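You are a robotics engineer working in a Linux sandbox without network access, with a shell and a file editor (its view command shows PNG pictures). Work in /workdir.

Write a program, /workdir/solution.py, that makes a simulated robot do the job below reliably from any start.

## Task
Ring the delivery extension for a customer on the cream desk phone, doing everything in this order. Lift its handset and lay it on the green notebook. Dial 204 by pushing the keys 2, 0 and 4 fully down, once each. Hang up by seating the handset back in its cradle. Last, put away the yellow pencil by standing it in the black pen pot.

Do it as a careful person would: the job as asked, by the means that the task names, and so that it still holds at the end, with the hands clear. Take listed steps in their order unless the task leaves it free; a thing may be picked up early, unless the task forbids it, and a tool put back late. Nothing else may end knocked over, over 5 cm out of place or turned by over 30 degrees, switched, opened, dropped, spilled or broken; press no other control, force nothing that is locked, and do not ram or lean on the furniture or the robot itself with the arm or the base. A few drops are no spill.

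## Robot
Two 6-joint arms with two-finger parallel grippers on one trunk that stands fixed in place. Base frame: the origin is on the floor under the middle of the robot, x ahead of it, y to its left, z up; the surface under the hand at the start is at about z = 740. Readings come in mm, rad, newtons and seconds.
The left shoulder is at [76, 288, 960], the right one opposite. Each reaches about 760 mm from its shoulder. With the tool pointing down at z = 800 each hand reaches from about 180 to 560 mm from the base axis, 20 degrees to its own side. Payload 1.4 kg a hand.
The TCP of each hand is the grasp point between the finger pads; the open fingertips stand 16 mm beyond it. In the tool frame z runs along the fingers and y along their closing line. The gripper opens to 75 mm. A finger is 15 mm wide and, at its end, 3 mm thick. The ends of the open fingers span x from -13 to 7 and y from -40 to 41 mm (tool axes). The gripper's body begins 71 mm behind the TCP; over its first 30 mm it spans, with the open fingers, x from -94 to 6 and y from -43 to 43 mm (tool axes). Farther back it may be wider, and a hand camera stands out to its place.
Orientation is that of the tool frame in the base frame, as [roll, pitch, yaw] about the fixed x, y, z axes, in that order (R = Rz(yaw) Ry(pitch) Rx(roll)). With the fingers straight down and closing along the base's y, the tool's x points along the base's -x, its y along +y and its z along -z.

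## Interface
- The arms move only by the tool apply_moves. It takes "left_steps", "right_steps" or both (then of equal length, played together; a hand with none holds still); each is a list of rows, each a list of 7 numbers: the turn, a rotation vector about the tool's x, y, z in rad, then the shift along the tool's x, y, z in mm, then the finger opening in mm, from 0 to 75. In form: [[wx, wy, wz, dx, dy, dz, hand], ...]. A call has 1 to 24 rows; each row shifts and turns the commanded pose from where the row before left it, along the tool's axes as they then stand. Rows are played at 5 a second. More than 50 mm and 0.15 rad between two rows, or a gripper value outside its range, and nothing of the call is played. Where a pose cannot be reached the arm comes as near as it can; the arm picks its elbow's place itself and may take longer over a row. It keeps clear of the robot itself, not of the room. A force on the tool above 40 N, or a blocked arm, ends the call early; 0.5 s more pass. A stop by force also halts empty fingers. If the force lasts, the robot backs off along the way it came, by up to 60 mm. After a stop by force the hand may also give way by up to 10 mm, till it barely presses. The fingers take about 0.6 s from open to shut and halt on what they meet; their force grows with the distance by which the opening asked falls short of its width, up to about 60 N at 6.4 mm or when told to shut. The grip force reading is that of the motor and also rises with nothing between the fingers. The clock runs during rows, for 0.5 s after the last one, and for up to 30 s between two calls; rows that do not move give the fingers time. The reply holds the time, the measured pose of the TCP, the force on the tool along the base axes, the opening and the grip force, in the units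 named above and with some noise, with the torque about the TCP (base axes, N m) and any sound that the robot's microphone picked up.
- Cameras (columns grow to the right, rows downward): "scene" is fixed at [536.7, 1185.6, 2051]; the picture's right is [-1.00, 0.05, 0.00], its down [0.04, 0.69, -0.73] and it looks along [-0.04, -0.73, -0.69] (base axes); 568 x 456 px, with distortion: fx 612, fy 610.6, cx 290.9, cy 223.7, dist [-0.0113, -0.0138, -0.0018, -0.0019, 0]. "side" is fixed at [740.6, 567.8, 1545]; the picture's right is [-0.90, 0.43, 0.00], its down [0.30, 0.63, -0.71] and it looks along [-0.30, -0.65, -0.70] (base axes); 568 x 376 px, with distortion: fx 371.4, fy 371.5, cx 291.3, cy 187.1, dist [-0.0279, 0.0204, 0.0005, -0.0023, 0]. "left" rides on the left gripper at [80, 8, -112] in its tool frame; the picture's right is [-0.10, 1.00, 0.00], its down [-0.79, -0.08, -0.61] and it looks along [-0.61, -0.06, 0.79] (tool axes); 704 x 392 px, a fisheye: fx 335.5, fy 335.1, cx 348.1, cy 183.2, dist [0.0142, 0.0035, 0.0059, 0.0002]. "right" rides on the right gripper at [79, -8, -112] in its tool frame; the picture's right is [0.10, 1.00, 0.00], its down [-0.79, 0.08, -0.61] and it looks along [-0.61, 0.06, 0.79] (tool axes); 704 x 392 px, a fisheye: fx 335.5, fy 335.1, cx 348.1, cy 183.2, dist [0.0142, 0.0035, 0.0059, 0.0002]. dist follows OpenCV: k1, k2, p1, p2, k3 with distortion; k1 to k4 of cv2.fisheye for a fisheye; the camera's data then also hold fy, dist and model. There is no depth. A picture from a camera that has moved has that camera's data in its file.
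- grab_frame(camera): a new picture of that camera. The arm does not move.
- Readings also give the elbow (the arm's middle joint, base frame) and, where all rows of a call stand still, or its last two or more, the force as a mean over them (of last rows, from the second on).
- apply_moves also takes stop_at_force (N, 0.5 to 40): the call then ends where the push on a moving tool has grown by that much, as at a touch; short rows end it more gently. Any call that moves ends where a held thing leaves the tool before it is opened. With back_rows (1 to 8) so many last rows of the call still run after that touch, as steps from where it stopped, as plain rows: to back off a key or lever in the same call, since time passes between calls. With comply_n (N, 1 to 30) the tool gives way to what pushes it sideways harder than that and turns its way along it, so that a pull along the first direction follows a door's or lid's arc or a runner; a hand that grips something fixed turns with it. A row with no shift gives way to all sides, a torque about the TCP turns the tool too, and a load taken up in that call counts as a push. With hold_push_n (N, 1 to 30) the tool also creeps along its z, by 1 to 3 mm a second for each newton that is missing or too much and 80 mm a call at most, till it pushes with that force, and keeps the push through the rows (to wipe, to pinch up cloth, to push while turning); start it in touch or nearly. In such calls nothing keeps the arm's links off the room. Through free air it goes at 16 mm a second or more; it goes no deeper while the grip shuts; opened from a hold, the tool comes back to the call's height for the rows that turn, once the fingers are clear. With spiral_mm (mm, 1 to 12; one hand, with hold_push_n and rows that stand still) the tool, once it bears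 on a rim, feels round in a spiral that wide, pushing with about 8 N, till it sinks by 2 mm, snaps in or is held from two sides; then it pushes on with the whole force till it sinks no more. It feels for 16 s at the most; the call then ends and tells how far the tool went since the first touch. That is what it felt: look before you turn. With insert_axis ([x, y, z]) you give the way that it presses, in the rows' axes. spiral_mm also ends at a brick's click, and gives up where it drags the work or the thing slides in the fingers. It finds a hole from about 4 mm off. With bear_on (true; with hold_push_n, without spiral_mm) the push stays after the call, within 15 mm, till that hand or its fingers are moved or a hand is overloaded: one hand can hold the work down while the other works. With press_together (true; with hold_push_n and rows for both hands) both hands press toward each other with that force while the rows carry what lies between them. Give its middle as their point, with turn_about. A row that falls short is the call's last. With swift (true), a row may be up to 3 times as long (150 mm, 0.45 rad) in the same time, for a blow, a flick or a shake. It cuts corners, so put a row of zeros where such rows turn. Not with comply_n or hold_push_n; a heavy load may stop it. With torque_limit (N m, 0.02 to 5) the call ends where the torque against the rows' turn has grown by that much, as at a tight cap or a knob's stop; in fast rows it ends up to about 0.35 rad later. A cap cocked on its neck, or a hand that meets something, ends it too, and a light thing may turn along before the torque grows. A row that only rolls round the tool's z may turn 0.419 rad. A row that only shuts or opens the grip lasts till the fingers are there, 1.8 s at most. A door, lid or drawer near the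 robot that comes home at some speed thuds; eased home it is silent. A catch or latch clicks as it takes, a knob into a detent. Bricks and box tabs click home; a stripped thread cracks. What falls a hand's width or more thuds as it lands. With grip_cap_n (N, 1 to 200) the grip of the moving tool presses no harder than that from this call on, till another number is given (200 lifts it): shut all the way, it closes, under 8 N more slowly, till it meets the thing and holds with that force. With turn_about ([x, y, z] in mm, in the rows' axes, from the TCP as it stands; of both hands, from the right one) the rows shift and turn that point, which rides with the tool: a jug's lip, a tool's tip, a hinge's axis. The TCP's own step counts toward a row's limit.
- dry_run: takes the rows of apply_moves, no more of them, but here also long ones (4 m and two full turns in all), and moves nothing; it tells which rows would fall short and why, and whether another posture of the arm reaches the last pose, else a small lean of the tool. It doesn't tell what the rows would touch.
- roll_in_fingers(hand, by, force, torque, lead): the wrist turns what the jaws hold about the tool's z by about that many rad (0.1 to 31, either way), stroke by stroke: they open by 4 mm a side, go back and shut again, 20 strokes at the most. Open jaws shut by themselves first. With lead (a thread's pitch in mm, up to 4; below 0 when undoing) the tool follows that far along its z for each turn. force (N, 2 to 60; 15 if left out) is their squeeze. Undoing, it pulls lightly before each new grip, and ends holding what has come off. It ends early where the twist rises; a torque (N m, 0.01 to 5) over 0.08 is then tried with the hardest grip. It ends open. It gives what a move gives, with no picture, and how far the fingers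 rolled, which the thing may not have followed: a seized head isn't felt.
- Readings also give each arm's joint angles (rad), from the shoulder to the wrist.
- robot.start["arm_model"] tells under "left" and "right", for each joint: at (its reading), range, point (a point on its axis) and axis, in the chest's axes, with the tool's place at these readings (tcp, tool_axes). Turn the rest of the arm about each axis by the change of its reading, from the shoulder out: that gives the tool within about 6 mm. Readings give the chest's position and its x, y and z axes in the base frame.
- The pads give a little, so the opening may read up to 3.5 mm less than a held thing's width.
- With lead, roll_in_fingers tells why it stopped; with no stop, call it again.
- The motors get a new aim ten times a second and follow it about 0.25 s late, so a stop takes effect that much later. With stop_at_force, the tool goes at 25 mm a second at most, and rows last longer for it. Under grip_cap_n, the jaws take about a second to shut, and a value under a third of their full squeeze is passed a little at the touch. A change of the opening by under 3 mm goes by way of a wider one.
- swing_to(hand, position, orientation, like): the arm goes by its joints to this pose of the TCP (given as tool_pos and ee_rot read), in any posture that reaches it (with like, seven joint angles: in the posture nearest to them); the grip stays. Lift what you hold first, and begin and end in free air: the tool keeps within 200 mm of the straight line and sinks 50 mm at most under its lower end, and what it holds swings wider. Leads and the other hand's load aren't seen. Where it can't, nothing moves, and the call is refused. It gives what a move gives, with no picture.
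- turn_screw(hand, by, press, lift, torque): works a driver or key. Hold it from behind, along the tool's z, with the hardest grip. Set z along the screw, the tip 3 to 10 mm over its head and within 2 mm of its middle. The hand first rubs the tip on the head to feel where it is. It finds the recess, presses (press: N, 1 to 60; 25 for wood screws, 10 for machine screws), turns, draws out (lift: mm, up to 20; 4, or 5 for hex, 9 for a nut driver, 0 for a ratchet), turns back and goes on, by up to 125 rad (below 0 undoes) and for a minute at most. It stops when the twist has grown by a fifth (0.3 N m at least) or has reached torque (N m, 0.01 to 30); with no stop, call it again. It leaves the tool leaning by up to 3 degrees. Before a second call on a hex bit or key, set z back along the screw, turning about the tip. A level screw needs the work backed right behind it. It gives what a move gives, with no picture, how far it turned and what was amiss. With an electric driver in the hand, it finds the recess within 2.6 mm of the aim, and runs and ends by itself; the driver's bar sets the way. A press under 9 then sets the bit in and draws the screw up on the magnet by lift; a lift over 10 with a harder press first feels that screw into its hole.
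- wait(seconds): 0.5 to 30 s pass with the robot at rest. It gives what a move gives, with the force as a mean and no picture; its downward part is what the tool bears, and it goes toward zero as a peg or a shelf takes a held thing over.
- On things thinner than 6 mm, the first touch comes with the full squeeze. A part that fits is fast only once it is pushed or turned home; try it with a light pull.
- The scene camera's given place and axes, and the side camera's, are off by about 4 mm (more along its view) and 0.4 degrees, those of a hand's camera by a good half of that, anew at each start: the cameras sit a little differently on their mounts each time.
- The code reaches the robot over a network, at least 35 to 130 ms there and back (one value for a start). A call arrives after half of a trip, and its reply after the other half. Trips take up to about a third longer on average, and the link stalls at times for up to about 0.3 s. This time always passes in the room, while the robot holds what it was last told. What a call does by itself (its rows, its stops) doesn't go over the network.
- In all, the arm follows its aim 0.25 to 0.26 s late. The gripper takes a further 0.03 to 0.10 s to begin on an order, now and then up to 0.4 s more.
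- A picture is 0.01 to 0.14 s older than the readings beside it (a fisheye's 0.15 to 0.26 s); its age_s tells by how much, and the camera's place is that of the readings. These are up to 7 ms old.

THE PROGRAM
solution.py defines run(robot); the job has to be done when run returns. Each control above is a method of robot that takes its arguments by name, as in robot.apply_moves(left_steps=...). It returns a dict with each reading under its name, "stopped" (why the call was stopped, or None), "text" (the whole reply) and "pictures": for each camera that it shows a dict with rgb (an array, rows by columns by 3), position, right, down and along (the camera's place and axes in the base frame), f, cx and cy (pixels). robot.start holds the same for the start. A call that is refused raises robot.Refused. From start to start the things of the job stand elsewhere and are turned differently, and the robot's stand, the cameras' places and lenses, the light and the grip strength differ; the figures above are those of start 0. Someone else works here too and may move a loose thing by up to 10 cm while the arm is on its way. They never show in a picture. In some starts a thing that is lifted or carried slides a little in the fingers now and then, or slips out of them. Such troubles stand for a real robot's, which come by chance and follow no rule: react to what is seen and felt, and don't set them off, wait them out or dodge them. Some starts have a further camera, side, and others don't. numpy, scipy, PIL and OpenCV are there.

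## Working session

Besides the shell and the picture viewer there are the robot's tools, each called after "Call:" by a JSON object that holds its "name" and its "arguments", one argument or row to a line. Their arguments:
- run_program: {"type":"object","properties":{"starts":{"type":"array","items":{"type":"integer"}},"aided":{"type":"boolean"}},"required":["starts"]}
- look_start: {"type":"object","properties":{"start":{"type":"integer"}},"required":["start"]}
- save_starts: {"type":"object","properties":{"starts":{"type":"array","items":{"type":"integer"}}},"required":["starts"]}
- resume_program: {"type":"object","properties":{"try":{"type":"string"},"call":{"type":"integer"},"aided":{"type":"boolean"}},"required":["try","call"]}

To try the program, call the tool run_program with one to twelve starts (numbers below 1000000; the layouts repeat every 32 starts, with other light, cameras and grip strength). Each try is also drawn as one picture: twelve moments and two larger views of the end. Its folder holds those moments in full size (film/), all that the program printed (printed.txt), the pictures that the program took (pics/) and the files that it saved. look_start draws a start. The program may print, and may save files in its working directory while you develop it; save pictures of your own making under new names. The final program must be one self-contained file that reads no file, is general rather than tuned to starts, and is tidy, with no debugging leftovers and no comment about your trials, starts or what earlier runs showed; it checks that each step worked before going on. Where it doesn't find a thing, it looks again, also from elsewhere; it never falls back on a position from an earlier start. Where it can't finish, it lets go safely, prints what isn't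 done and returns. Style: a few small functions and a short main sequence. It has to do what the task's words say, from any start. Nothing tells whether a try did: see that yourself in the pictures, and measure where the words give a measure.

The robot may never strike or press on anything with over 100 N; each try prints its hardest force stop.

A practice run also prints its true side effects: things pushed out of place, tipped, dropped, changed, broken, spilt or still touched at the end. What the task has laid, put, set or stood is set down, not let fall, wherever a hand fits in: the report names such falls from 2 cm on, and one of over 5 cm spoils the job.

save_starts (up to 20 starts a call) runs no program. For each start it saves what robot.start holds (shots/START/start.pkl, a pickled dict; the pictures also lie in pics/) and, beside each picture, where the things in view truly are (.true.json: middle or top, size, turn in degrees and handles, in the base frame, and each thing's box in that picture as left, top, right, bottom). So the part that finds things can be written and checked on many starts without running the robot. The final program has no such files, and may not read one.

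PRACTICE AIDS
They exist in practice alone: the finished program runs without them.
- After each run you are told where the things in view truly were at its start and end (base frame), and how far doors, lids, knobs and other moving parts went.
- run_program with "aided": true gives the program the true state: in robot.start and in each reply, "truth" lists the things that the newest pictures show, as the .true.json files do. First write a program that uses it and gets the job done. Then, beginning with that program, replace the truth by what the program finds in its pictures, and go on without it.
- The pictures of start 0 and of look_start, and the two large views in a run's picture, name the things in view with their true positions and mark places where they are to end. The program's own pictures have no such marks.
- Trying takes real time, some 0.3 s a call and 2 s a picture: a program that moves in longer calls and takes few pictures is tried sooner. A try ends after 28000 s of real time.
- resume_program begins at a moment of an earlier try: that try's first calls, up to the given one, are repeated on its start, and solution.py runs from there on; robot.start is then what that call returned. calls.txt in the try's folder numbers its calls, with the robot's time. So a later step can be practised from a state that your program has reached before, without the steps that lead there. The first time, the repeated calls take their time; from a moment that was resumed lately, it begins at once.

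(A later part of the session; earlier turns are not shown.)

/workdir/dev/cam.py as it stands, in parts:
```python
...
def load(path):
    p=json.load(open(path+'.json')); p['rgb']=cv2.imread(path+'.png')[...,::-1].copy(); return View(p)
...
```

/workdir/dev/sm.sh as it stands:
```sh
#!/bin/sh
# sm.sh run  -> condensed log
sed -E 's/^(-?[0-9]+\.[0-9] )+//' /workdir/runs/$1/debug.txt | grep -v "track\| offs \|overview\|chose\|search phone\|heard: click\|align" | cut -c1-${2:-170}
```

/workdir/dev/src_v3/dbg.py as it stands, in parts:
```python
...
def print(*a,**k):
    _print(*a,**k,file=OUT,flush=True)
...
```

```bash
cd /workdir; for s in 122 123 125 126; do echo == $s; dev/sm.sh 019_start$s 130| grep -v "push\|text height\|held handset\|out of reach" | awk '/inspect pen pot/{n++; if(n>6) next} {print}'; done
```

```text
== 122
[0] ===== get_ready
[25] inspect green notebook 0.93 ([476.0, 202.0], 55) ([476.0, 204.0, 746.0], -33.0, 0)
[30] ===== lay_handset
[35] inspect green notebook 0.93 ([474.0, 202.0], 55) ([476.0, 204.0, 746.0], -33.0, 0)
[50] at grasp [1.4 0.  0.4]
[54] take 41.6
[84] touch [-0.1 -0.9 -3.4]
[88] let go at [477.3 201.  752.5]
[94] under green notebook 0.56 ([474.0, 202.0], 55) ([476.0, 204.0, 746.0], -33.0, 0)
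[94] on notebook? handset 0.91 [474.4 203.9 752.9] 39 0 err [-1.9  1.7  0.4 -0.2  0.3 -1.2]
[94] place notebook
[94] ===== ring
[187] ===== hang_up
[191] under green notebook 0.56 ([474.0, 200.0], 55) ([476.0, 204.0, 746.0], -33.0, 0)
[191] on notebook? handset 0.94 [473.8 202.  752.9] 38 -1 err [-3.5  0.3  0.4  0.5  0.7 -1.7]
[191] place notebook
[191] FAULT handset [-10.4 -59.1]
[196] near handset 0.05 [471.2 136.6 751.4] 40 0 err [-47.7 -47.   -1.1  -2.    0.2   0. ]
[197] let go at [419.2 102.  888.6]
[202] under green notebook 0.39 ([476.0, 202.0], 55) ([476.0, 204.0, 746.0], -33.0, 0)
[202] on notebook? handset 0.29 [422.   98.1 753. ] 42 -1 err [-109.9  -45.7    0.5   -0.2    0.5    1.5]
[211] search handset 0.87 [478.3 201.1 747.5] 39 1 err [-1.3 -2.2 -5.  -1.8 -0.8 -0.5]
[214] under green notebook 0.54 ([474.0, 202.0], 55) ([476.0, 204.0, 746.0], -33.0, 0)
[214] on notebook? handset 0.91 [473.7 204.1 752.9] 39 -1 err [-2.2  2.1  0.4  0.2  0.5 -1.4]
[214] place notebook
[214] display 1.0
[214] FAULT tip -6
[221] near handset 0.66 [476.1 203.5 751.7] 39 0 err [-1.2 -0.1 -0.8  0.6 -0.4 -0.8]
[224] near handset 0.76 [478.3 205.4 750.4] 39 0 err [ 2.1  0.3 -2.1 -0.1  0.4 -0.9]
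[229] take 41.6
[241] hold 0.77 tip 5.0 sunk 1.99
[264] touch [23.6  0.8  1. ] yaw 3
[276] slide [4.8 1.4 3.4]
[280] let go at [752.1  41.4 856. ]
[286] seated? True 0.81 1.43 rough 0.92 [np.float64(0.81), np.float64(0.27)]
[286] seat handset 0.81 [747.2  37.4 842.6] 0 50 err [ 0.2 -4.5 -1.5 -0.2  0.2 -0.1]
[287] display 0.21
[287] ===== stow_pencil
[293] inspect pen pot 0.74 ([488.0, -153.0], 22) ([491.0, -153.0, 787.0], -152.0, 0)
[298] inspect yellow pencil 0.88 ([396.0, -144.0], 90) ([400.0, -141.0, 743.0], 180.0, 90)
[298] pinch [-0.4  0.  -0.9] clear 13.28
[298] FAULT pencil [-30.  60.]
[307] near yellow pencil 0.51 ([396.0, -152.0], 88) ([400.0, -141.0, 743.0], 180.0, 90)
[313] in pot? 0.92 0.0
[313] stowed pencil ([400.0, -141.0, 743.0], 180.0, 90)
[318] inspect pen pot 0.91 ([488.0, -153.0], 28) ([491.0, -153.0, 787.0], -152.0, 0)
[323] inspect yellow pencil 0.89 ([396.0, -144.0], 90) ([400.0, -141.0, 743.0], 180.0, 90)
[323] pinch [-0.4  0.  -0.9] clear 16.63
[332] near yellow pencil 0.71 ([398.0, -150.0], 90) ([400.0, -141.0, 743.0], 180.0, 90)
[335] near yellow pencil 0.67 ([398.0, -150.0], 88) ([400.0, -141.0, 743.0], 180.0, 90)
[348] touch [-1.2  1.7  3.4]
[350] take 6.2
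[351] FAULT pot [ 84.6 -30.8]
[353] held 6.2 est [ 396.6 -149.4  782.4] 87 0 pencil ([398.0, -140.0, 779.0], 178.0, 90)
[357] over pen pot 0.8 ([493.0, -156.0], 28) ([491.0, -153.0, 787.0], -152.0, 0)
[359] held 6.2 est [ 561.9 -208.2  958.4] 98 9 pencil ([559.0, -199.0, 958.0], -175.0, 98)
[364] inspect pen pot 0.52 ([492.0, -155.0], 28) ([491.0, -153.0, 787.0], -152.0, 0)
[367] inspect pen pot 0.54 ([490.0, -153.0], 25) ([491.0, -153.0, 787.0], -152.0, 0)
[370] inspect pen pot 0.56 ([490.0, -153.0], 25) ([491.0, -153.0, 787.0], -152.0, 0)
[375] held 6.2 est [ 490.1 -152.9  939.6] -94 90 pencil ([487.0, -152.0, 945.0], 107.0, 180)
[393] touch [ 498.6 -149.5  737.2]
[396] held 6.0 est [ 521.6 -139.8  825.9] 25 73 pencil ([521.0, -139.0, 832.0], 108.0, 162)
[403] in pot? 0.87 0.15
[403] stowed pencil ([512.0, -147.0, 818.0], 115.0, 143)
== 123
[0] ===== get_ready
[29] inspect green notebook 0.94 ([409.0, 183.0], 78) ([415.0, 185.0, 746.0], 169.0, 0)
[33] ===== lay_handset
[39] inspect green notebook 0.94 ([409.0, 183.0], 78) ([415.0, 185.0, 746.0], 169.0, 0)
[51] at grasp [ 0.7 -0.5  0.1]
[54] take 41.6
[80] touch [-1.  -0.2  4.3]
[84] let go at [409.9 182.6 758.7]
[90] under green notebook 0.54 ([407.0, 185.0], 78) ([415.0, 185.0, 746.0], 169.0, 0)
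[90] on notebook? handset 0.93 [409.1 182.4 752.9] 61 -1 err [-2.   1.6  0.4 -1.4  0.7 -1.1]
[90] place notebook
[90] ===== ring
[175] ===== hang_up
[179] under green notebook 0.54 ([407.0, 183.0], 78) ([415.0, 185.0, 746.0], 169.0, 0)
[179] on notebook? handset 0.9 [408.8 180.4 753. ] 61 -1 err [-3.9  1.2  0.5 -2.   0.6 -1.3]
[179] place notebook
[179] FAULT handset [-56.4 -20.5]
[183] near handset 0.14 [348.7 166.  754.6] 61 4 err [-47.2  46.9   2.   -0.8  -4.2  -1.2]
[184] let go at [335.4 130.2 898.4]
[189] under green notebook 0.38 ([409.0, 181.0], 78) ([415.0, 185.0, 746.0], 169.0, 0)
[189] on notebook? handset -0.22 [329.  135.6 753. ] 58 0 err [-81.3  49.7   0.5  -0.   -0.1  -3.9]
[198] search handset 0.9 [413.1 176.  746.7] 62 1 err [-6.4 -3.9 -5.9 -3.7 -0.7 -0.1]
[201] under green notebook 0.54 ([409.0, 183.0], 78) ([415.0, 185.0, 746.0], 169.0, 0)
[201] on notebook? handset 0.9 [409.5 181.7 753. ] 61 0 err [-2.6  1.2  0.4 -2.2  0.4 -0.9]
[201] place notebook
[201] display 1.0
[201] FAULT tip -6
[205] near handset 0.73 [407.2 179.3 752.9] 61 1 err [-6.3  1.5  0.4 -0.7 -0.6 -1. ]
[208] near handset 0.71 [406.9 179.5 751.9] 61 0 err [-5.8  1.7 -0.6 -0.3  0.3 -0.7]
[211] take 41.6
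[220] hold 0.78 tip 5.0 sunk 1.0
[241] touch [21.9  1.5  2.5] yaw 3
[252] slide [ 4.8 -0.3  2.9]
[256] let go at [698.4  38.3 853.1]
[264] seated? True 0.71 0.65 rough 0.84 [np.float64(0.71), np.float64(0.51)]
[264] seat handset 0.71 [694.9  34.2 842.9] -1 50 err [-1.1 -4.4  0.4 -0.8  0.1 -0.7]
[265] display 0.23
[265] ===== stow_pencil
[271] inspect pen pot 0.81 ([430.0, -211.0], 18) ([432.0, -211.0, 787.0], -72.0, 0)
[276] inspect yellow pencil 0.85 ([347.0, -149.0], 90) ([350.0, -141.0, 743.0], 180.0, 90)
[276] pinch [-0.4  0.  -0.9] clear 21.89
[276] FAULT pencil [-30.  60.]
[285] near yellow pencil 0.54 ([347.0, -151.0], 88) ([350.0, -141.0, 743.0], 180.0, 90)
[291] in pot? 0.94 0.0
[291] stowed pencil ([350.0, -141.0, 743.0], 180.0, 90)
[296] inspect pen pot 0.93 ([430.0, -213.0], 18) ([432.0, -211.0, 787.0], -72.0, 0)
[301] inspect yellow pencil 0.87 ([349.0, -149.0], 90) ([350.0, -141.0, 743.0], 180.0, 90)
[301] pinch [-0.4  0.  -0.9] clear 23.19
[310] near yellow pencil 0.79 ([349.0, -147.0], 90) ([350.0, -141.0, 743.0], 180.0, 90)
[313] near yellow pencil 0.71 ([349.0, -145.0], 90) ([350.0, -141.0, 743.0], 180.0, 90)
[327] touch [ 1.8 -1.2  4.3]
[329] take 6.1
[330] FAULT pot [68.9 57.9]
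[332] held 6.1 est [ 350.5 -143.5  783.3] 90 0 pencil ([352.0, -141.0, 779.0], -180.0, 90)
[336] over pen pot 0.89 ([431.0, -211.0], 18) ([432.0, -211.0, 787.0], -72.0, 0)
[338] held 6.1 est [ 493.9 -176.6  949.8] 99 8 pencil ([493.0, -173.0, 948.0], -172.0, 97)
[343] inspect pen pot 0.58 ([431.0, -213.0], 18) ([432.0, -211.0, 787.0], -72.0, 0)
[347] held 6.1 est [ 430.8 -212.5  940.5] -26 90 pencil ([429.0, -214.0, 943.0], 104.0, 179)
[362] touch [ 440.7 -210.4  740.6]
[365] held 6.1 est [ 464.  -202.5  828.4] 19 72 pencil ([463.0, -205.0, 831.0], 104.0, 161)
[372] in pot? 0.89 0.14
[372] stowed pencil ([451.0, -207.0, 818.0], 109.0, 143)
== 125
[0] ===== get_ready
[28] inspect green notebook 0.95 ([454.0, 211.0], 138) ([458.0, 202.0, 746.0], -137.0, 0)
[32] ===== lay_handset
[37] inspect green notebook 0.93 ([450.0, 204.0], 132) ([458.0, 202.0, 746.0], -137.0, 0)
[53] at grasp [ 7.9 -1.3  1.8]
[59] take 41.6
[86] touch [ 0.2 -0.3 -0.7]
[90] let go at [451.9 203.  753. ]
[96] under green notebook 0.61 ([450.0, 202.0], 132) ([458.0, 202.0, 746.0], -137.0, 0)
[96] on notebook? handset 0.79 [445.  207.1 753.1] -31 0 err [-4.3 -0.1  0.6 -0.2  0.3 -0.4]
[96] place notebook
[96] ===== ring
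[192] ===== hang_up
[196] under green notebook 0.6 ([450.0, 200.0], 132) ([458.0, 202.0, 746.0], -137.0, 0)
[196] on notebook? handset 0.81 [444.7 204.7 753.1] -32 0 err [-3.5 -2.4  0.6 -0.1  0.1 -0.8]
[196] place notebook
[196] FAULT handset [ 46.  -38.6]
[202] near handset 0.35 [501.5 170.3 755.9] -32 -1 err [63.5 -2.7  3.4 -0.   1.3 -0.8]
[203] let go at [463.6 184.5 896.4]
[208] under green notebook 0.43 ([450.0, 200.0], 135) ([458.0, 202.0, 746.0], -137.0, 0)
[208] on notebook? handset 0.39 [469.3 192.8 753. ] -33 0 err [23.7  0.2  0.5 -0.3 -0.1 -1.5]
[217] search handset 0.83 [444.9 205.6 753.3] 149 2 err [  -2.9   -2.2    0.8   -3.     1.9 -179.8]
[220] under green notebook 0.59 ([450.0, 202.0], 132) ([458.0, 202.0, 746.0], -137.0, 0)
[220] on notebook? handset 0.7 [441.6 208.3 753.1] -32 0 err [-8.2 -0.9  0.6 -0.1 -0.3 -0.6]
[220] place notebook
[220] display 1.0
[220] FAULT tip -6
[224] near handset 0.79 [445.7 206.8 754.9] -31 2 err [-4.7 -0.4  2.4  0.5 -2.  -0.2]
[227] near handset 0.72 [444.9 205.4 752.6] -32 0 err [-3.9 -1.9  0.1  0.5 -0.3 -0.5]
[231] take 41.6
[244] hold 0.76 tip 4.0 sunk 1.0
[267] touch [23.4 -3.4  0.9] yaw 3
[279] slide [ 1.2 -1.8  2.4]
[283] let go at [748.5  85.2 849.3]
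[291] seated? True 0.75 0.58 rough 0.9 [np.float64(0.75), np.float64(0.39)]
[291] seat handset 0.75 [747.1  84.1 842.7] 0 50 err [ 0.1 -7.8 -1.4 -0.2 -0.  -0.2]
[292] display -0.01
[292] ===== stow_pencil
[298] inspect pen pot 0.7 ([515.0, -204.0], 80) ([516.0, -204.0, 787.0], -98.0, 0)
[303] inspect yellow pencil 0.88 ([399.0, -96.0], 90) ([400.0, -91.0, 743.0], 180.0, 90)
[303] pinch [-0.4  0.  -0.9] clear 51.46
[303] FAULT pencil [-30.  60.]
[312] near yellow pencil 0.51 ([399.0, -102.0], 88) ([400.0, -91.0, 743.0], 180.0, 90)
[318] in pot? 0.84 0.0
[318] stowed pencil ([400.0, -91.0, 743.0], 180.0, 90)
[323] inspect pen pot 0.86 ([515.0, -206.0], 80) ([516.0, -204.0, 787.0], -98.0, 0)
[328] inspect yellow pencil 0.87 ([399.0, -96.0], 90) ([400.0, -91.0, 743.0], 180.0, 90)
[328] pinch [-0.4  0.  -0.9] clear 51.8
[337] near yellow pencil 0.7 ([401.0, -100.0], 90) ([400.0, -91.0, 743.0], 180.0, 90)
[340] near yellow pencil 0.66 ([401.0, -100.0], 90) ([400.0, -91.0, 743.0], 180.0, 90)
[351] touch [-0.9  2.   3.4]
[353] take 6.2
[354] FAULT pot [ 15.6 -88.6]
[356] held 6.2 est [398.7 -99.4 775. ] 89 -0 pencil ([398.0, -91.0, 771.0], -179.0, 90)
[360] over pen pot 0.7 ([607.0, -325.0], 5) ([516.0, -204.0, 787.0], -98.0, 0)
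[362] held 6.2 est [ 531.1 -307.8  972.2] 94 6 pencil ([530.0, -299.0, 972.0], -176.0, 96)
[367] inspect pen pot 0.46 ([517.0, -208.0], 80) ([516.0, -204.0, 787.0], -98.0, 0)
[370] inspect pen pot 0.45 ([517.0, -206.0], 82) ([516.0, -204.0, 787.0], -98.0, 0)
[373] inspect pen pot 0.46 ([515.0, -206.0], 80) ([516.0, -204.0, 787.0], -98.0, 0)
[377] inspect pen pot 0.47 ([516.0, -205.0], 80) ([516.0, -204.0, 787.0], -98.0, 0)
Not done: stand the pencil in the pot (the pen pot was not found).
== 126
[0] ===== get_ready
[28] inspect green notebook 0.92 ([431.0, 161.0], 5) ([433.0, 161.0, 746.0], -87.0, 0)
[31] inspect green notebook 0.94 ([431.0, 161.0], 5) ([433.0, 161.0, 746.0], -87.0, 0)
[34] ===== lay_handset
[39] inspect green notebook 0.92 ([429.0, 159.0], 2) ([433.0, 161.0, 746.0], -87.0, 0)
[42] inspect green notebook 0.94 ([429.0, 159.0], 2) ([433.0, 161.0, 746.0], -87.0, 0)
[58] at grasp [-2.  -0.2 -1. ]
[64] take 41.6
[93] touch [ 2.8 -1.  -2.4]
[97] let go at [433.8 158.  751.9]
[103] under green notebook 0.61 ([427.0, 159.0], 2) ([433.0, 161.0, 746.0], -87.0, 0)
[103] on notebook? handset 0.79 [435.9 157.8 752.9] -9 -1 err [ 4.5 -1.1  0.4 -1.   0.8 -0.5]
[103] place notebook
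[103] ===== ring
[184] ===== hang_up
[188] under green notebook 0.62 ([427.0, 157.0], 2) ([433.0, 161.0, 746.0], -87.0, 0)
[188] on notebook? handset 0.77 [435.4 156.  752.9] -10 -1 err [ 4.4 -2.9  0.4 -1.   0.9 -0.8]
[188] place notebook
[188] FAULT handset [-30. -52.]
[193] near handset 0.13 [403.9 106.1 754.8] -4 0 err [-19.2 -57.6   2.3  -0.1   0.2   4.7]
[194] let go at [329.2 119.7 880.8]
[199] under green notebook 0.58 ([429.0, 159.0], 2) ([433.0, 161.0, 746.0], -87.0, 0)
[199] on notebook? handset 0.13 [330.4 118.2 753. ] -5 0 err [-93.8 -57.2   0.5   0.    0.1   3.7]
[208] search handset 0.78 [436.  153.9 744.5] 170 -1 err [  4.4  -5.2  -8.   -1.8   0.6 179.2]
[211] under green notebook 0.61 ([427.0, 159.0], 2) ([433.0, 161.0, 746.0], -87.0, 0)
[211] on notebook? handset 0.77 [435.7 158.1 752.9] -9 -1 err [ 4.5 -1.1  0.4 -0.4  1.  -0.4]
[211] place notebook
[211] display 1.0
[211] FAULT tip 6
[216] near handset 0.75 [438.5 157.1 752.3] -9 0 err [ 7.  -2.  -0.2  0.3  0.3 -0.5]
[219] near handset 0.73 [436.9 158.5 751.2] -9 -1 err [ 5.8 -0.8 -1.4  0.2  1.4 -0.5]
[225] take 41.6
[237] hold 0.78 tip -5.0 sunk 0.0
[259] touch [13.6  2.5  3.4] yaw 3
[267] slide [2.8 0.4 6.8]
[271] let go at [748.   -9.9 857.1]
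[279] seated? True 0.79 2.12 rough 0.68 [np.float64(0.79), np.float64(0.26)]
[279] seat handset 0.79 [745.7 -14.1 842.4] 0 50 err [-1.  -4.1 -0.5  0.   0.1  0. ]
[280] display 0.21
[280] ===== stow_pencil
[286] inspect pen pot 0.79 ([481.0, -271.0], 85) ([481.0, -269.0, 787.0], 84.0, 0)
[291] inspect yellow pencil 0.89 ([400.0, -198.0], 90) ([400.0, -191.0, 743.0], 180.0, 90)
[291] pinch [-0.4  0.  -0.9] clear 18.25
[291] FAULT pencil [-30.  60.]
[296] near yellow pencil 0.55 ([396.0, -200.0], 88) ([400.0, -191.0, 743.0], 180.0, 90)
[302] in pot? 0.93 0.0
[302] stowed pencil ([400.0, -191.0, 743.0], 180.0, 90)
[307] inspect pen pot 0.94 ([481.0, -271.0], 85) ([481.0, -269.0, 787.0], 84.0, 0)
[312] inspect yellow pencil 0.89 ([400.0, -197.0], 90) ([400.0, -191.0, 743.0], 180.0, 90)
[312] pinch [-0.4  0.  -0.9] clear 18.25
[317] near yellow pencil 0.79 ([398.0, -197.0], 90) ([400.0, -191.0, 743.0], 180.0, 90)
[320] near yellow pencil 0.71 ([398.0, -193.0], 90) ([400.0, -191.0, 743.0], 180.0, 90)
[332] touch [ 1.6 -1.1  2.6]
[334] take 6.1
[335] FAULT pot [-45.   77.9]
[337] held 6.1 est [ 398.4 -191.6  777.8] 90 0 pencil ([401.0, -191.0, 774.0], -179.0, 90)
[341] over pen pot 0.45 ([482.0, -259.0], 53) ([481.0, -269.0, 787.0], 84.0, 0)
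[343] held 6.1 est [ 435.  -206.6  956.6] 94 4 pencil ([435.0, -202.0, 953.0], -176.0, 93)
[348] inspect pen pot 0.52 ([482.0, -271.0], 0) ([481.0, -269.0, 787.0], 84.0, 0)
[351] inspect pen pot 0.52 ([482.0, -269.0], 0) ([481.0, -269.0, 787.0], 84.0, 0)
[354] inspect pen pot 0.51 ([482.0, -271.0], 85) ([481.0, -269.0, 787.0], 84.0, 0)
[358] inspect pen pot 0.51 ([482.0, -270.0], 85) ([481.0, -269.0, 787.0], 84.0, 0)
[410]   ! 432.4 None ['the right upper arm leant on something, up to 5 N']
Not done: stand the pencil in the pot (the pen pot was not found).
```

```bash
cd /workdir; cat dev/ed.py build.sh; echo; for r in runs/01[2-8]_*; do grep -h "near handset" $r/debug.txt | sed -E 's/^(-?[0-9]+\.[0-9] )+//' | awk -v r=$r '{printf "%s ", $4} END{print r}'; done; echo; for r in runs/01[0-8]_*; do grep -h "over pen pot" $r/debug.txt | sed -E 's/^(-?[0-9]+\.[0-9] )+//' | awk '{printf "%s ", $5}'; done
```

```text
def sub(p,a,b):
    p='/workdir/src/'+p+'.py'
    s=open(p).read(); assert s.count(a)==1,(p,a,s.count(a)); open(p,'w').write(s.replace(a,b))
def between(p,a,b,new):
    p='/workdir/src/'+p+'.py'
    s=open(p).read(); i=s.index(a); j=s.index(b,i) if b else len(s); open(p,'w').write(s[:i]+new+s[j:])
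#!/bin/sh
# build.sh [final | extra.py]
cd /workdir
if [ "$1" = final ]; then
  cat src/0_head.py src/a_geom.py src/b_view.py src/c_arm.py src/d_phone.py src/e_things.py src/e2_handset.py src/f_steps.py | grep -v '^ *@\?DEBUG' > solution.py
else
  cat src/0_head.py src/a_geom.py src/b_view.py src/c_arm.py src/d_phone.py src/e_things.py src/e2_handset.py src/dbg.py src/f_steps.py $1 > solution.py
fi
python3 -c "import ast;ast.parse(open('/workdir/solution.py').read())"; wc -l solution.py

runs/012_start15
runs/012_start5
runs/013_start11
runs/013_start12
runs/013_start13
runs/013_start14
runs/013_start16
runs/013_start18
runs/013_start19
runs/013_start6
runs/013_start7
runs/013_start9
runs/014_start17
runs/014_start33
runs/014_start38
runs/014_start48
runs/014_start49
runs/014_start81
0.73 0.55 runs/015_start100
0.8 0.87 runs/015_start101
0.73 0.67 runs/015_start102
0.77 0.75 runs/015_start103
0.83 0.98 runs/015_start104
0.7 0.67 0.73 0.67 runs/015_start105
0.76 0.74 runs/015_start106
0.76 0.79 0.76 0.77 runs/015_start107
0.71 0.74 0.57 0.65 0.8 0.75 runs/016_start108
0.8 0.79 0.76 0.72 runs/016_start109
0.73 0.72 0.88 0.65 0.78 0.71 runs/016_start110
0.53 0.4 0.82 0.65 runs/016_start111
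0.77 0.76 0.82 0.85 0.75 0.78 runs/016_start112
0.71 0.65 0.75 0.71 0.75 0.81 runs/016_start113
0.76 0.73 runs/017_start114
0.67 0.69 runs/017_start115
0.74 0.67 runs/017_start116
0.7 0.76 runs/017_start117
0.91 0.85 runs/017_start118
0.72 0.57 0.85 0.76 0.92 0.84 0.88 0.86 runs/017_start119
0.76 0.63 runs/017_start120
0.88 0.89 runs/017_start121
0.81 0.58 runs/018_start119
0.69 0.57 runs/018_start132
0.81 0.79 runs/018_start136
0.93 0.83 0.81 0.78 runs/018_start151
0.76 0.77 runs/018_start155
0.78 0.63 runs/018_start158
0.67 0.65 runs/018_start183

0.64 0.62 0.7 0.66 0.72 0.7 0.68 0.72 0.65 0.72 0.58 0.68 0.6 0.65 0.61 0.75 0.69 0.61 0.62 0.58 0.63 0.64 0.68 0.68 0.69 0.68 0.71 0.65 0.62 0.62 0.66 0.62 0.61 0.69 0.61 0.61 0.67 0.62 
```

```bash
cd /workdir; cat src/a_geom.py src/b_view.py src/d_phone.py
```

```text
# ---------------------------------------------------------------- geometry

def rotation(vector):
    return Rotation.from_rotvec(vector).as_matrix()


def rotvec(R):
    return Rotation.from_matrix(R).as_rotvec()


def frame(R=np.eye(3), p=(0, 0, 0)):
    T = np.eye(4)
    T[:3, :3], T[:3, 3] = R, p
    return T


def shift(*p):
    return frame(p=np.ravel(p))


def turn(axis, degrees):
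    return frame(rotation(np.radians(degrees) * np.eye(3)["xyz".index(axis)]))


def twist(x):
    return frame(rotation(x[:3]), x[3:6])


def apply(T, points):
    return np.asarray(points) @ T[:3, :3].T + T[:3, 3]


def unit(v):
    return v / (norm(v, axis=-1, keepdims=True) + 1e-12)


def gap(A, B):
    """Distance (mm) and angle (degrees) between two poses."""
    return norm(A[:3, 3] - B[:3, 3]), np.degrees(norm(rotvec(A[:3, :3].T @ B[:3, :3])))


def between(A, B, t):
    return frame(A[:3, :3] @ rotation(t * rotvec(A[:3, :3].T @ B[:3, :3])), (1 - t) * A[:3, 3] + t * B[:3, 3])


def heading(v):
    return np.degrees(np.arctan2(v[1], v[0]))


def hand_pose(position, yaw, pitch, roll=0):
    """Fingers point along yaw, pitch degrees below level; with no roll the camera hangs underneath."""
    return shift(position) @ turn("z", yaw) @ turn("y", 90 + pitch) @ turn("z", roll)


# ---------------------------------------------------------------- pictures

def camera_pose(picture):
    axes = np.column_stack([picture["right"], picture["down"], picture["along"]])
    return frame(Rotation.from_matrix(axes).as_matrix(), picture["position"])


class View:
    """A picture and the place of its camera. What `hidden` masks counts as unseen."""

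    def __init__(self, picture, pose=None):
        self.picture = picture
        self.pose = camera_pose(picture) if pose is None else pose
        self.rgb = picture["rgb"].astype(np.float32)
        self.light = np.sqrt(self.rgb.mean(axis=2))
        self.hidden = np.zeros(self.light.shape, np.uint8)

    def project(self, points, T=np.eye(4)):
        """Pixels of points that are given in the frame T."""
        p, d = self.picture, self.picture["dist"]
        x, y, z = np.moveaxis(apply(inv(self.pose) @ T, points), -1, 0)
        if p["model"] == "fisheye":
            r = np.hypot(x, y) + 1e-9
            t = np.arctan2(r, z)
            k = t * (1 + t**2 * (d[0] + t**2 * (d[1] + t**2 * (d[2] + t**2 * d[3])))) / r
            a, b = k * x, k * y
        else:
            x, y = np.clip([x, y] / np.maximum(z, 1), -1.2, 1.2)
            s = x * x + y * y
            k = 1 + s * (d[0] + s * (d[1] + s * d[4]))
            a = k * x + 2 * d[2] * x * y + d[3] * (s + 2 * x * x)
            b = k * y + 2 * d[3] * x * y + d[2] * (s + 2 * y * y)
        return np.stack([p["f"] * a + p["cx"], p["fy"] * b + p["cy"]], axis=-1)

    def read(self, image, pixels):
        """Values of a grey or colour image at pixels; NaN where they are hidden or outside."""
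        if image.ndim == 3:
            return np.stack([self.read(image[..., i], pixels) for i in range(3)], axis=-1)
        image = np.where(self.hidden, np.nan, image)
        return ndimage.map_coordinates(image, [pixels[..., 1], pixels[..., 0]], order=1, cval=np.nan)

    def hide(self, points, T, margin=5):
        hull = cv2.convexHull(np.int32(self.project(points, T).clip(-3000, 3000)))
        cv2.fillConvexPoly(self.hidden, hull, 1)
        cv2.polylines(self.hidden, [hull], True, 1, 2 * margin)


def find_edges(view, image, T, points, normals, tangents, reach):
    """Seeks a rise of a grey image, or any change of a colour image, along each normal, up to `reach` mm away.

    Returns which points have one, its pixel and the direction across it."""
    steps = np.arange(-24, 25) * reach / 14
    profiles = view.read(image, view.project(points[:, None] + normals[:, None] * steps[:, None], T))
    slopes = ndimage.gaussian_filter1d(profiles, 4, axis=1, order=1, truncate=2.4)[:, 10:-10]
    if image.ndim == 3:
        slopes = norm(slopes, axis=2)
    seen = np.isfinite(slopes).all(axis=1)
    slopes = np.nan_to_num(slopes)
    best = slopes[:, 1:-1].argmax(axis=1) + 1
    a, b, c = (slopes[np.arange(len(points)), best + i] for i in (-1, 0, 1))
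    found = seen & (b >= np.maximum(a, c)) & (b > 0.2 * np.percentile(b[seen], 75) if seen.any() else False)
    offsets = (best - 14 + np.clip(0.5 * (a - c) / (a - 2 * b + c - 1e-9), -1, 1)) * reach / 14
    edge = points + normals * offsets[:, None]
    pixels = view.project(edge, T)
    return seen, found, pixels, unit(view.project(edge + tangents, T) - pixels)[:, ::-1] * [1, -1]


def fit_edges(view, image, T, outline, reaches, spread, within=0.8):
    """Moves the pose T until the model's outline lies on the picture's edges.

    `outline` gives points, normals and tangents as seen from an eye in the model's frame; `spread`
    tells how far T may be off (degrees about, then mm along its axes). Returns the pose, the number
    of points that agree with it, and the number in view."""
    scale = np.r_[np.radians(spread[:3]), spread[3:]]
    x = np.zeros(6)
    for reach in reaches:
        pose = T @ twist(x * scale)
        points, normals, tangents = outline(apply(inv(pose), view.pose[:3, 3]))
        seen, found, pixels, across = find_edges(view, image, pose, points, normals, tangents, reach)
        if found.sum() < 8:
            return T, 0, seen.sum()

        def misses(x):
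            return np.sum((view.project(points[found], T @ twist(x * scale)) - pixels[found]) * across[found], axis=1)

        soft = max(0.4, reach / 4)
        x = least_squares(lambda x: np.r_[np.arcsinh(misses(x) / soft), x], x, loss="cauchy", f_scale=2, max_nfev=30).x
    return T @ twist(x * scale), np.sum(abs(misses(x)) < within), seen.sum()


# ---------------------------------------------------------------- the phone
# Its frame sits on top of the 5 key: x to the right, y up the face, z out of it.

SLOPE = 50
KEYS = {name: (21.0 * (i % 3 - 1), 18.5 * (1 - i // 3)) for i, name in enumerate("123456789*0#")}
DARK_PATCHES = ([(x, y, 7.7, 5.8, 0, 1.4) for x, y in KEYS.values()]
                + [(x, y, 10.9, 6.2, 0, 1.4) for x, y in [(-52.2, 18.5), (-52.2, -9.5), (55.1, 18.5), (55.1, -9.5), (55.1, -37)]]
                + [(1.9, 106.9, 55.4, 32.3, 2.1, 0)])  # keys and display: middle, half size, top, height
BEZEL = 57.2


def phone_pose(x, y, yaw):
    return shift(x, y, DESK + 70) @ turn("z", yaw - 90) @ turn("x", SLOPE)


def face_outline(eye):
    points, normals = [(x, BEZEL, -2.2) for x in np.linspace(-60, 65, 16)], [(0, -1, 0)] * 16
    for x, y, a, b, top, height in DARK_PATCHES:
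        for nx, ny in [(1, 0), (-1, 0), (0, 1), (0, -1)]:
            z = top - height * (nx * (eye[0] - x) + ny * (eye[1] - y) > 0)
            for t in np.linspace(-0.6, 0.6, 3) if height else np.linspace(-0.92, 0.92, 14):
                points.append((x + a * (nx + t * abs(ny)), y + b * (ny + t * abs(nx)), z))
                normals.append((nx, ny, 0))
    return np.array(points), np.array(normals), np.cross(normals, [0, 0, 1])


def face_brightness(x, y):
    shade = np.where(y > BEZEL, 0.3, 1.0)
    for cx, cy, a, b, _, height in DARK_PATCHES:
        shade -= (0.7 if height else 0.3) * np.clip((a - abs(x - cx)) / 3 + 0.5, 0, 1) * np.clip((b - abs(y - cy)) / 3 + 0.5, 0, 1)
    return shade


def fine_pattern(image):
    """An image less most of its local mean, and zero where it is unseen."""
    seen = np.isfinite(image)
    mean = ndimage.gaussian_filter(np.nan_to_num(image), 3) / (ndimage.gaussian_filter(1.0 * seen, 3) + 1e-6)
    return np.float32(np.nan_to_num(image - mean))


def match_face(view, planes, across, along, cell=3):
    """The place in one of the planes that looks most like the phone's face: how much so, and its pose."""
    i, j = int(across / cell), int(along / cell)
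    x, y = np.meshgrid(np.arange(-22 - i, 23 + i) * cell, np.arange(-16 - j, 50 + j) * cell)
    pattern = fine_pattern(face_brightness(x[j:-j, i:-i], y[j:-j, i:-i]))
    image, trials = cv2.GaussianBlur(view.light, (0, 0), 1.0), []
    for T in planes:
        flat = fine_pattern(view.read(image, view.project(np.dstack([x, y, 0 * x]), T)))
        energy = cv2.matchTemplate(flat**2 + 0.2, np.ones_like(pattern), cv2.TM_CCORR)
        _, score, _, at = cv2.minMaxLoc(cv2.matchTemplate(flat, pattern, cv2.TM_CCORR) / np.sqrt(energy) / norm(pattern))
        trials.append((score, T @ shift((at[0] - i) * cell, (at[1] - j) * cell, 0)))
    return max(trials, key=lambda trial: trial[0])


def search_phone(view):
    """The phone's rough pose in a view from afar, or None."""
    planes = [turn("z", yaw) @ phone_pose(ahead, 0, 0) for yaw in range(-60, 61, 10) for ahead in range(450, 851, 33)]
    score, T = match_face(view, planes, 550, 90)
    DEBUG("search phone", score, T[:3, 3], heading(-T[:3, 2]))
    return T if score > 0.3 else None


def track_phone(view, guess):
    """The phone's exact pose in a close view, or None."""
    planes = [guess @ turn("z", roll) @ shift(0, 0, depth) for roll in (-5, 0, 5) for depth in range(-60, 61, 10)]
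    for wide in (False, True):
        T = match_face(view, planes, 90, 90)[1] if wide else guess
        T, agree, seen = fit_edges(view, view.light, T, face_outline, (4, 4, 3, 2, 1.5), (8, 8, 8, 20, 20, 20))
        DEBUG("track", wide, agree, seen)
        if agree >= max(60, 0.75 * seen):
            return T
    return None


def see_phone(arm):
    """Looks at the phone, and corrects both its pose and the arm's. Returns the view, or None."""
    view = arm.look()
    T = track_phone(view, arm.phone)
    if T is None:
        return None
    arm.phone = arm.calibrate(T, DESK + 70, phone_pose(0, 0, 0)[2, :3])
    view.pose = arm.pose() @ arm.mount
    DEBUG_PHONE(arm, view)
    return view


def find_phone(arm):
    """Seeks the phone from afar, then looks at it closely."""
    arm.rise(240)
    for aside, yaw in [(0.8, 0), (1, 35), (0.4, -25), (0.6, 10)]:
        side = np.sign(arm.shoulder[1])
        arm.move(hand_pose([290, aside * arm.shoulder[1], DESK + 340], side * yaw, 52))
        arm.phone = search_phone(arm.look())
        if arm.phone is not None:
            middle = apply(arm.phone, [0, 45, 0])
            yaw = arm.bearing(middle)
            arm.move(hand_pose(apply(turn("z", yaw), [370, 0, 0]) + [*arm.shoulder[:2], DESK + 260], yaw, 70))
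            if view := see_phone(arm):
                return view
    raise Unfinished("the phone was not found")


def close_in(arm, stages):
    """Goes through poses that are given in the phone's frame, seeing the phone anew at each."""
    for _ in range(3):
        for stage in stages:
            expected = inv(arm.phone)
            arm.settle(arm.phone @ stage, 2.5)
            tool = arm.pose()
            view = see_phone(arm)
            if view is None or gap(expected @ tool, inv(arm.phone) @ arm.pose())[0] > 20:
                break
        else:
            return view
        if view is None:
            arm.move(arm.pose() @ shift(0, 0, -80))
            find_phone(arm)
    raise Unfinished("the phone could not be kept in sight")


def read_display(arm, view):
    x, y = np.meshgrid(np.arange(-48.0, 52), np.arange(80.0, 134))
    return view.read(view.light, view.project(np.dstack([x, y, 0 * x + 2]), arm.phone))


def digits_shown(display):
    """How many digits the phone has taken; 4 if it shows a longer notice than the answer to a call.

    The display scales its line to fit, so the letters' height tells how long the line is."""
    rows = np.nanmean(display**2, axis=1)
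    weights = np.nan_to_num((rows - np.nanmin(rows)) / (np.nanmax(rows) - np.nanmin(rows)) - 0.1).clip(0)
    height = np.sqrt(12 * np.cov(np.arange(len(rows)), aweights=weights, ddof=0))
    DEBUG("text height", height)
    return np.sum(height < np.array([31, 23.5, 17.5, 12.1]))


def likeness(a, b):
    """How alike the lettering is in two readings of the display, from -1 to 1."""
    a, b = (text - np.nanmean(text, axis=1, keepdims=True) for text in (a[12:-12, 8:-8], b[12:-12, 8:-8]))
    seen = np.isfinite(a + b)
    return np.corrcoef(a[seen], b[seen])[0, 1] if seen.mean() > 0.2 else np.nan
```

```bash
cd /workdir; cat src/dbg.py | head -80; ls runs/019_start122; for r in runs/0*; do [ -f $r/debug.txt ] && grep -h -m1 "inspect yellow pencil" $r/debug.txt | sed -E 's/.*\) \(\[/[/' ; done | sort | uniq -c
```

```text
import pickle
np.set_printoptions(precision=1, suppress=True, linewidth=170)
LOG=[]; VIEWS=[]; STATE={'truth':{}, 'n':0, 'moves':[]}
NAMES={'green notebook':'notebook','yellow pencil':'pencil','pen pot':'pen pot','handset':'coaching phone handset'}
OUT=open('debug.txt','w')
_print=print
def print(*a,**k):
    _print(*a,**k,file=OUT,flush=True)
def DEBUG(*a):
    print('[%d]'%STATE['n'],*[round(float(x),2) if isinstance(x,(float,np.floating)) else x for x in a])
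def DEBUG_MOVE(arm,d,a): STATE['moves'].append((STATE['n'],round(float(d),1),round(float(a),1)))
def DEBUG_LAG(x): print('%.1f'%x,end=' '); return x
def DEBUG_VIEW(arm,view):
    VIEWS.append(dict(n=STATE['n'],side=arm.side,picture=view.picture,pose=view.pose.copy(),hidden=view.hidden.copy(),tool=arm.pose(),phone=arm.phone,truth=dict(STATE['truth']),opening=float(arm.reading('opening'))))
def true_phone():
    t=STATE['truth'].get('coaching phone cradle')
    if t:
        yaw=t['yaw']+90; c=apply(shift(t['top'])@turn('z',yaw),[-32.6,-103,0]); return phone_pose(c[0],c[1],yaw)
def DEBUG_PHONE(arm,view):
    VIEWS[-1].update(pose=view.pose.copy(),tool=arm.pose(),phone=arm.phone)
    P=true_phone()
    DEBUG(arm.side,'offs',np.degrees(arm.offsets),arm.base,'phone',arm.phone[:3,3] if P is None else (arm.phone-P)[:3,3],round(heading(-arm.phone[:3,2]),1))
def DEBUG_THING(tag,thing,score,pose):
    t=STATE['truth'].get(NAMES.get(thing.name))
    DEBUG(tag,thing.name,score,None if pose is None else (pose[:2,3].round().tolist(),round(heading(pose[:3,0]))),t and (t['centre'],t['yaw'],t['tilt']))
def DEBUG_TRUTH(tag,name):
    t=STATE['truth'].get(NAMES.get(name,name)); DEBUG(tag,name,t and (t['centre'],t['yaw'],t['tilt']))
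def true_handset(t): return shift(t['centre'])@turn('z',t['yaw']+90)@turn('y',-t['tilt'])@shift(0,0,-19.5)
def DEBUG_HANDSET(tag,score,T):
    t=STATE['truth'].get('coaching phone handset'); e=None
    if t:
        Tt=true_handset(t); D=shift(0,0,-27)@inv(Tt)@T@shift(0,0,27); e=np.r_[D[:3,3],np.degrees(rotvec(D[:3,:3]))]
    DEBUG(tag,'handset',score,T[:3,3],round(heading(T[:3,0])),round(np.degrees(np.arcsin(T[2,0]))),'err',e)
def DEBUG_HELD(arm, grasp, name="handset"):
    if not STATE['truth']: return
    arm.look()
    if name=="handset": return DEBUG_HANDSET('held',float(arm.reading('opening')),arm.pose() @ inv(grasp))
    T = arm.pose() @ inv(grasp) @ shift(91, 0, 3.5)
    DEBUG_TRUTH(f"held {arm.reading('opening')} est {T[:3, 3]} {heading(T[:3, 0]):.0f} {np.degrees(np.arcsin(T[2, 0])):.0f}", name)
def DEBUG_RUN(f):
    def g(robot):
        try: f(Spy(robot))
        except Exception:
            import traceback; print(traceback.format_exc()); _print(traceback.format_exc())
        finally: save()
    return g
class Spy:
    def __init__(s,r):
        s.r=r; s.start=r.start; s.Refused=r.Refused; s.note(r.start)
    def note(s,out):
        for t in out.get('truth') or []: STATE['truth'][t['name']]=t
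    def __getattr__(s,n):
        def f(**k):
            out=getattr(s.r,n)(**k); STATE['n']+=1; s.note(out)
            LOG.append((n,k,{a:b for a,b in out.items() if a!='pictures' or k.get('camera') in ('scene','side')}))
            extra=[x for x in out['text'].split('\n') if not x.startswith(('time','left_','right_','chest','taken','stops so')) and 'joints allow' not in x]
            if extra or out['stopped']: DEBUG('  !',out.get('time'),out['stopped'],extra)
            return out
        return f
def save(): pickle.dump(dict(log=LOG,views=VIEWS,moves=STATE['moves']),open('log.pkl','wb'))
calls.txt
debug.txt
film
film.png
log.pkl
pics
printed.txt
solution.py
      1 [233] inspect yellow pencil 0.85 ([400.0, -199.0], 90) None
      1 [242] inspect yellow pencil 0.88 ([347.0, -150.0], 90) None
      1 [243] inspect yellow pencil 0.92 ([386.0, 111.0], 135) None
      1 [244] inspect yellow pencil 0.88 ([399.0, -200.0], 90) None
      1 [287] inspect yellow pencil 0.86 ([398.0, -202.0], 90) None
      1 [291] inspect yellow pencil 0.88 ([399.0, -201.0], 90) None
      6 [350.0, -141.0, 743.0], 180.0, 90)
      1 [350.0, -191.0, 743.0], -180.0, 90)
      2 [350.0, -191.0, 743.0], 180.0, 90)
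      4 [350.0, -41.0, 743.0], -180.0, 90)
      7 [350.0, -91.0, 743.0], -180.0, 90)
      4 [350.0, -91.0, 743.0], 180.0, 90)
      2 [383.0, 112.0, 743.0], -135.0, 90)
      2 [400.0, -141.0, 743.0], -180.0, 90)
      3 [400.0, -141.0, 743.0], 180.0, 90)
      6 [400.0, -191.0, 743.0], 180.0, 90)
      1 [400.0, -91.0, 743.0], -180.0, 90)
      2 [400.0, -91.0, 743.0], 180.0, 90)
```

```bash
cd /workdir; cat > dev/moved.py <<'E'
import pickle,glob,numpy as np
for f in sorted(glob.glob('runs/0*/log.pkl')):
    try: L=pickle.load(open(f,'rb'))['log']
    except Exception as e: continue
    first={}; out=[]
    for i,(n,k,o) in enumerate(L):
        for t in o.get('truth') or []:
            c=t.get('centre') or t.get('top')
            if c is None: continue
            nm=t['name']
            if nm in first and np.linalg.norm(np.array(c)-first[nm])>12 and nm not in ('coaching phone handset','pencil') and nm not in [x[0] for x in out]:
                out.append((nm,i,first[nm].tolist(),c))
            first.setdefault(nm,np.array(c))
    if out: print(f,out)
E
python3 dev/moved.py 2>&1 | cut -c1-300 | tail -30
```

```text
runs/014_start49/log.pkl [('ballpoint', 0, [397.0, -274.0, 805.0], [434.0, -250.0, 805.0]), ('coaching phone cradle', 216, [696.0, -11.0, 844.0], [707.0, -6.0, 844.0]), ('coaching phone hook switch', 216, [741.0, -11.0, 901.0], [755.0, -8.0, 898.0]), ('coaching phone mail key', 387, [676.0, -62.0, 8
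runs/014_start81/log.pkl [('ballpoint', 0, [397.0, -274.0, 805.0], [434.0, -250.0, 805.0]), ('coaching phone cradle', 272, [696.0, -11.0, 844.0], [708.0, -5.0, 844.0]), ('coaching phone hook switch', 272, [741.0, -11.0, 901.0], [756.0, -9.0, 898.0]), ('coaching phone redial key', 272, [658.0, -62.0,
runs/015_start100/log.pkl [('ballpoint', 0, [482.0, -265.0, 805.0], [501.0, -305.0, 805.0]), ('coaching handset cord', 199, [600.0, 138.0, 792.0], [615.0, 128.0, 784.0])]
runs/015_start101/log.pkl [('ballpoint', 0, [418.0, -184.0, 805.0], [401.0, -143.0, 805.0])]
runs/015_start102/log.pkl [('ballpoint', 0, [450.0, -285.0, 805.0], [448.0, -241.0, 805.0])]
runs/015_start103/log.pkl [('ballpoint', 0, [433.0, -196.0, 805.0], [464.0, -227.0, 805.0])]
runs/015_start104/log.pkl [('ballpoint', 0, [493.0, 64.0, 805.0], [536.0, 75.0, 805.0])]
runs/015_start105/log.pkl [('ballpoint', 0, [365.0, -224.0, 805.0], [351.0, -182.0, 805.0])]
runs/015_start106/log.pkl [('ballpoint', 0, [435.0, -133.0, 805.0], [422.0, -91.0, 805.0])]
runs/015_start107/log.pkl [('ballpoint', 0, [421.0, -213.0, 805.0], [396.0, -177.0, 805.0])]
runs/016_start108/log.pkl [('ballpoint', 0, [453.0, -228.0, 805.0], [497.0, -229.0, 805.0])]
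runs/016_start109/log.pkl [('ballpoint', 0, [417.0, -271.0, 805.0], [459.0, -256.0, 805.0])]
runs/016_start110/log.pkl [('ballpoint', 0, [478.0, -300.0, 805.0], [475.0, -256.0, 805.0])]
runs/016_start111/log.pkl [('ballpoint', 0, [453.0, -354.0, 805.0], [476.0, -391.0, 805.0])]
runs/016_start112/log.pkl [('ballpoint', 0, [437.0, -254.0, 805.0], [479.0, -242.0, 805.0])]
runs/016_start113/log.pkl [('ballpoint', 0, [397.0, -274.0, 805.0], [434.0, -250.0, 805.0])]
runs/017_start114/log.pkl [('ballpoint', 0, [373.0, -220.0, 805.0], [415.0, -205.0, 805.0])]
runs/017_start115/log.pkl [('ballpoint', 0, [430.0, -311.0, 805.0], [472.0, -323.0, 805.0])]
runs/017_start116/log.pkl [('ballpoint', 0, [386.0, -369.0, 805.0], [413.0, -334.0, 805.0])]
runs/017_start117/log.pkl [('ballpoint', 0, [409.0, -237.0, 805.0], [451.0, -251.0, 805.0])]
runs/017_start118/log.pkl [('ballpoint', 0, [435.0, -244.0, 805.0], [456.0, -205.0, 805.0])]
runs/017_start119/log.pkl [('ballpoint', 0, [475.0, -266.0, 805.0], [498.0, -303.0, 805.0])]
runs/017_start120/log.pkl [('ballpoint', 0, [452.0, -327.0, 805.0], [494.0, -337.0, 805.0])]
runs/017_start121/log.pkl [('ballpoint', 0, [452.0, -254.0, 805.0], [476.0, -218.0, 805.0])]
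runs/019_start122/log.pkl [('ballpoint', 0, [512.0, -167.0, 805.0], [492.0, -128.0, 805.0])]
runs/019_start123/log.pkl [('ballpoint', 0, [407.0, -206.0, 805.0], [449.0, -193.0, 805.0])]
runs/019_start124/log.pkl [('ballpoint', 0, [413.0, -221.0, 805.0], [404.0, -178.0, 805.0])]
runs/019_start125/log.pkl [('ballpoint', 0, [496.0, -189.0, 805.0], [539.0, -195.0, 805.0])]
runs/019_start126/log.pkl [('ballpoint', 0, [458.0, -279.0, 805.0], [502.0, -284.0, 805.0])]
runs/019_start132/log.pkl [('ballpoint', 0, [481.0, -265.0, 805.0], [500.0, -305.0, 805.0])]
```

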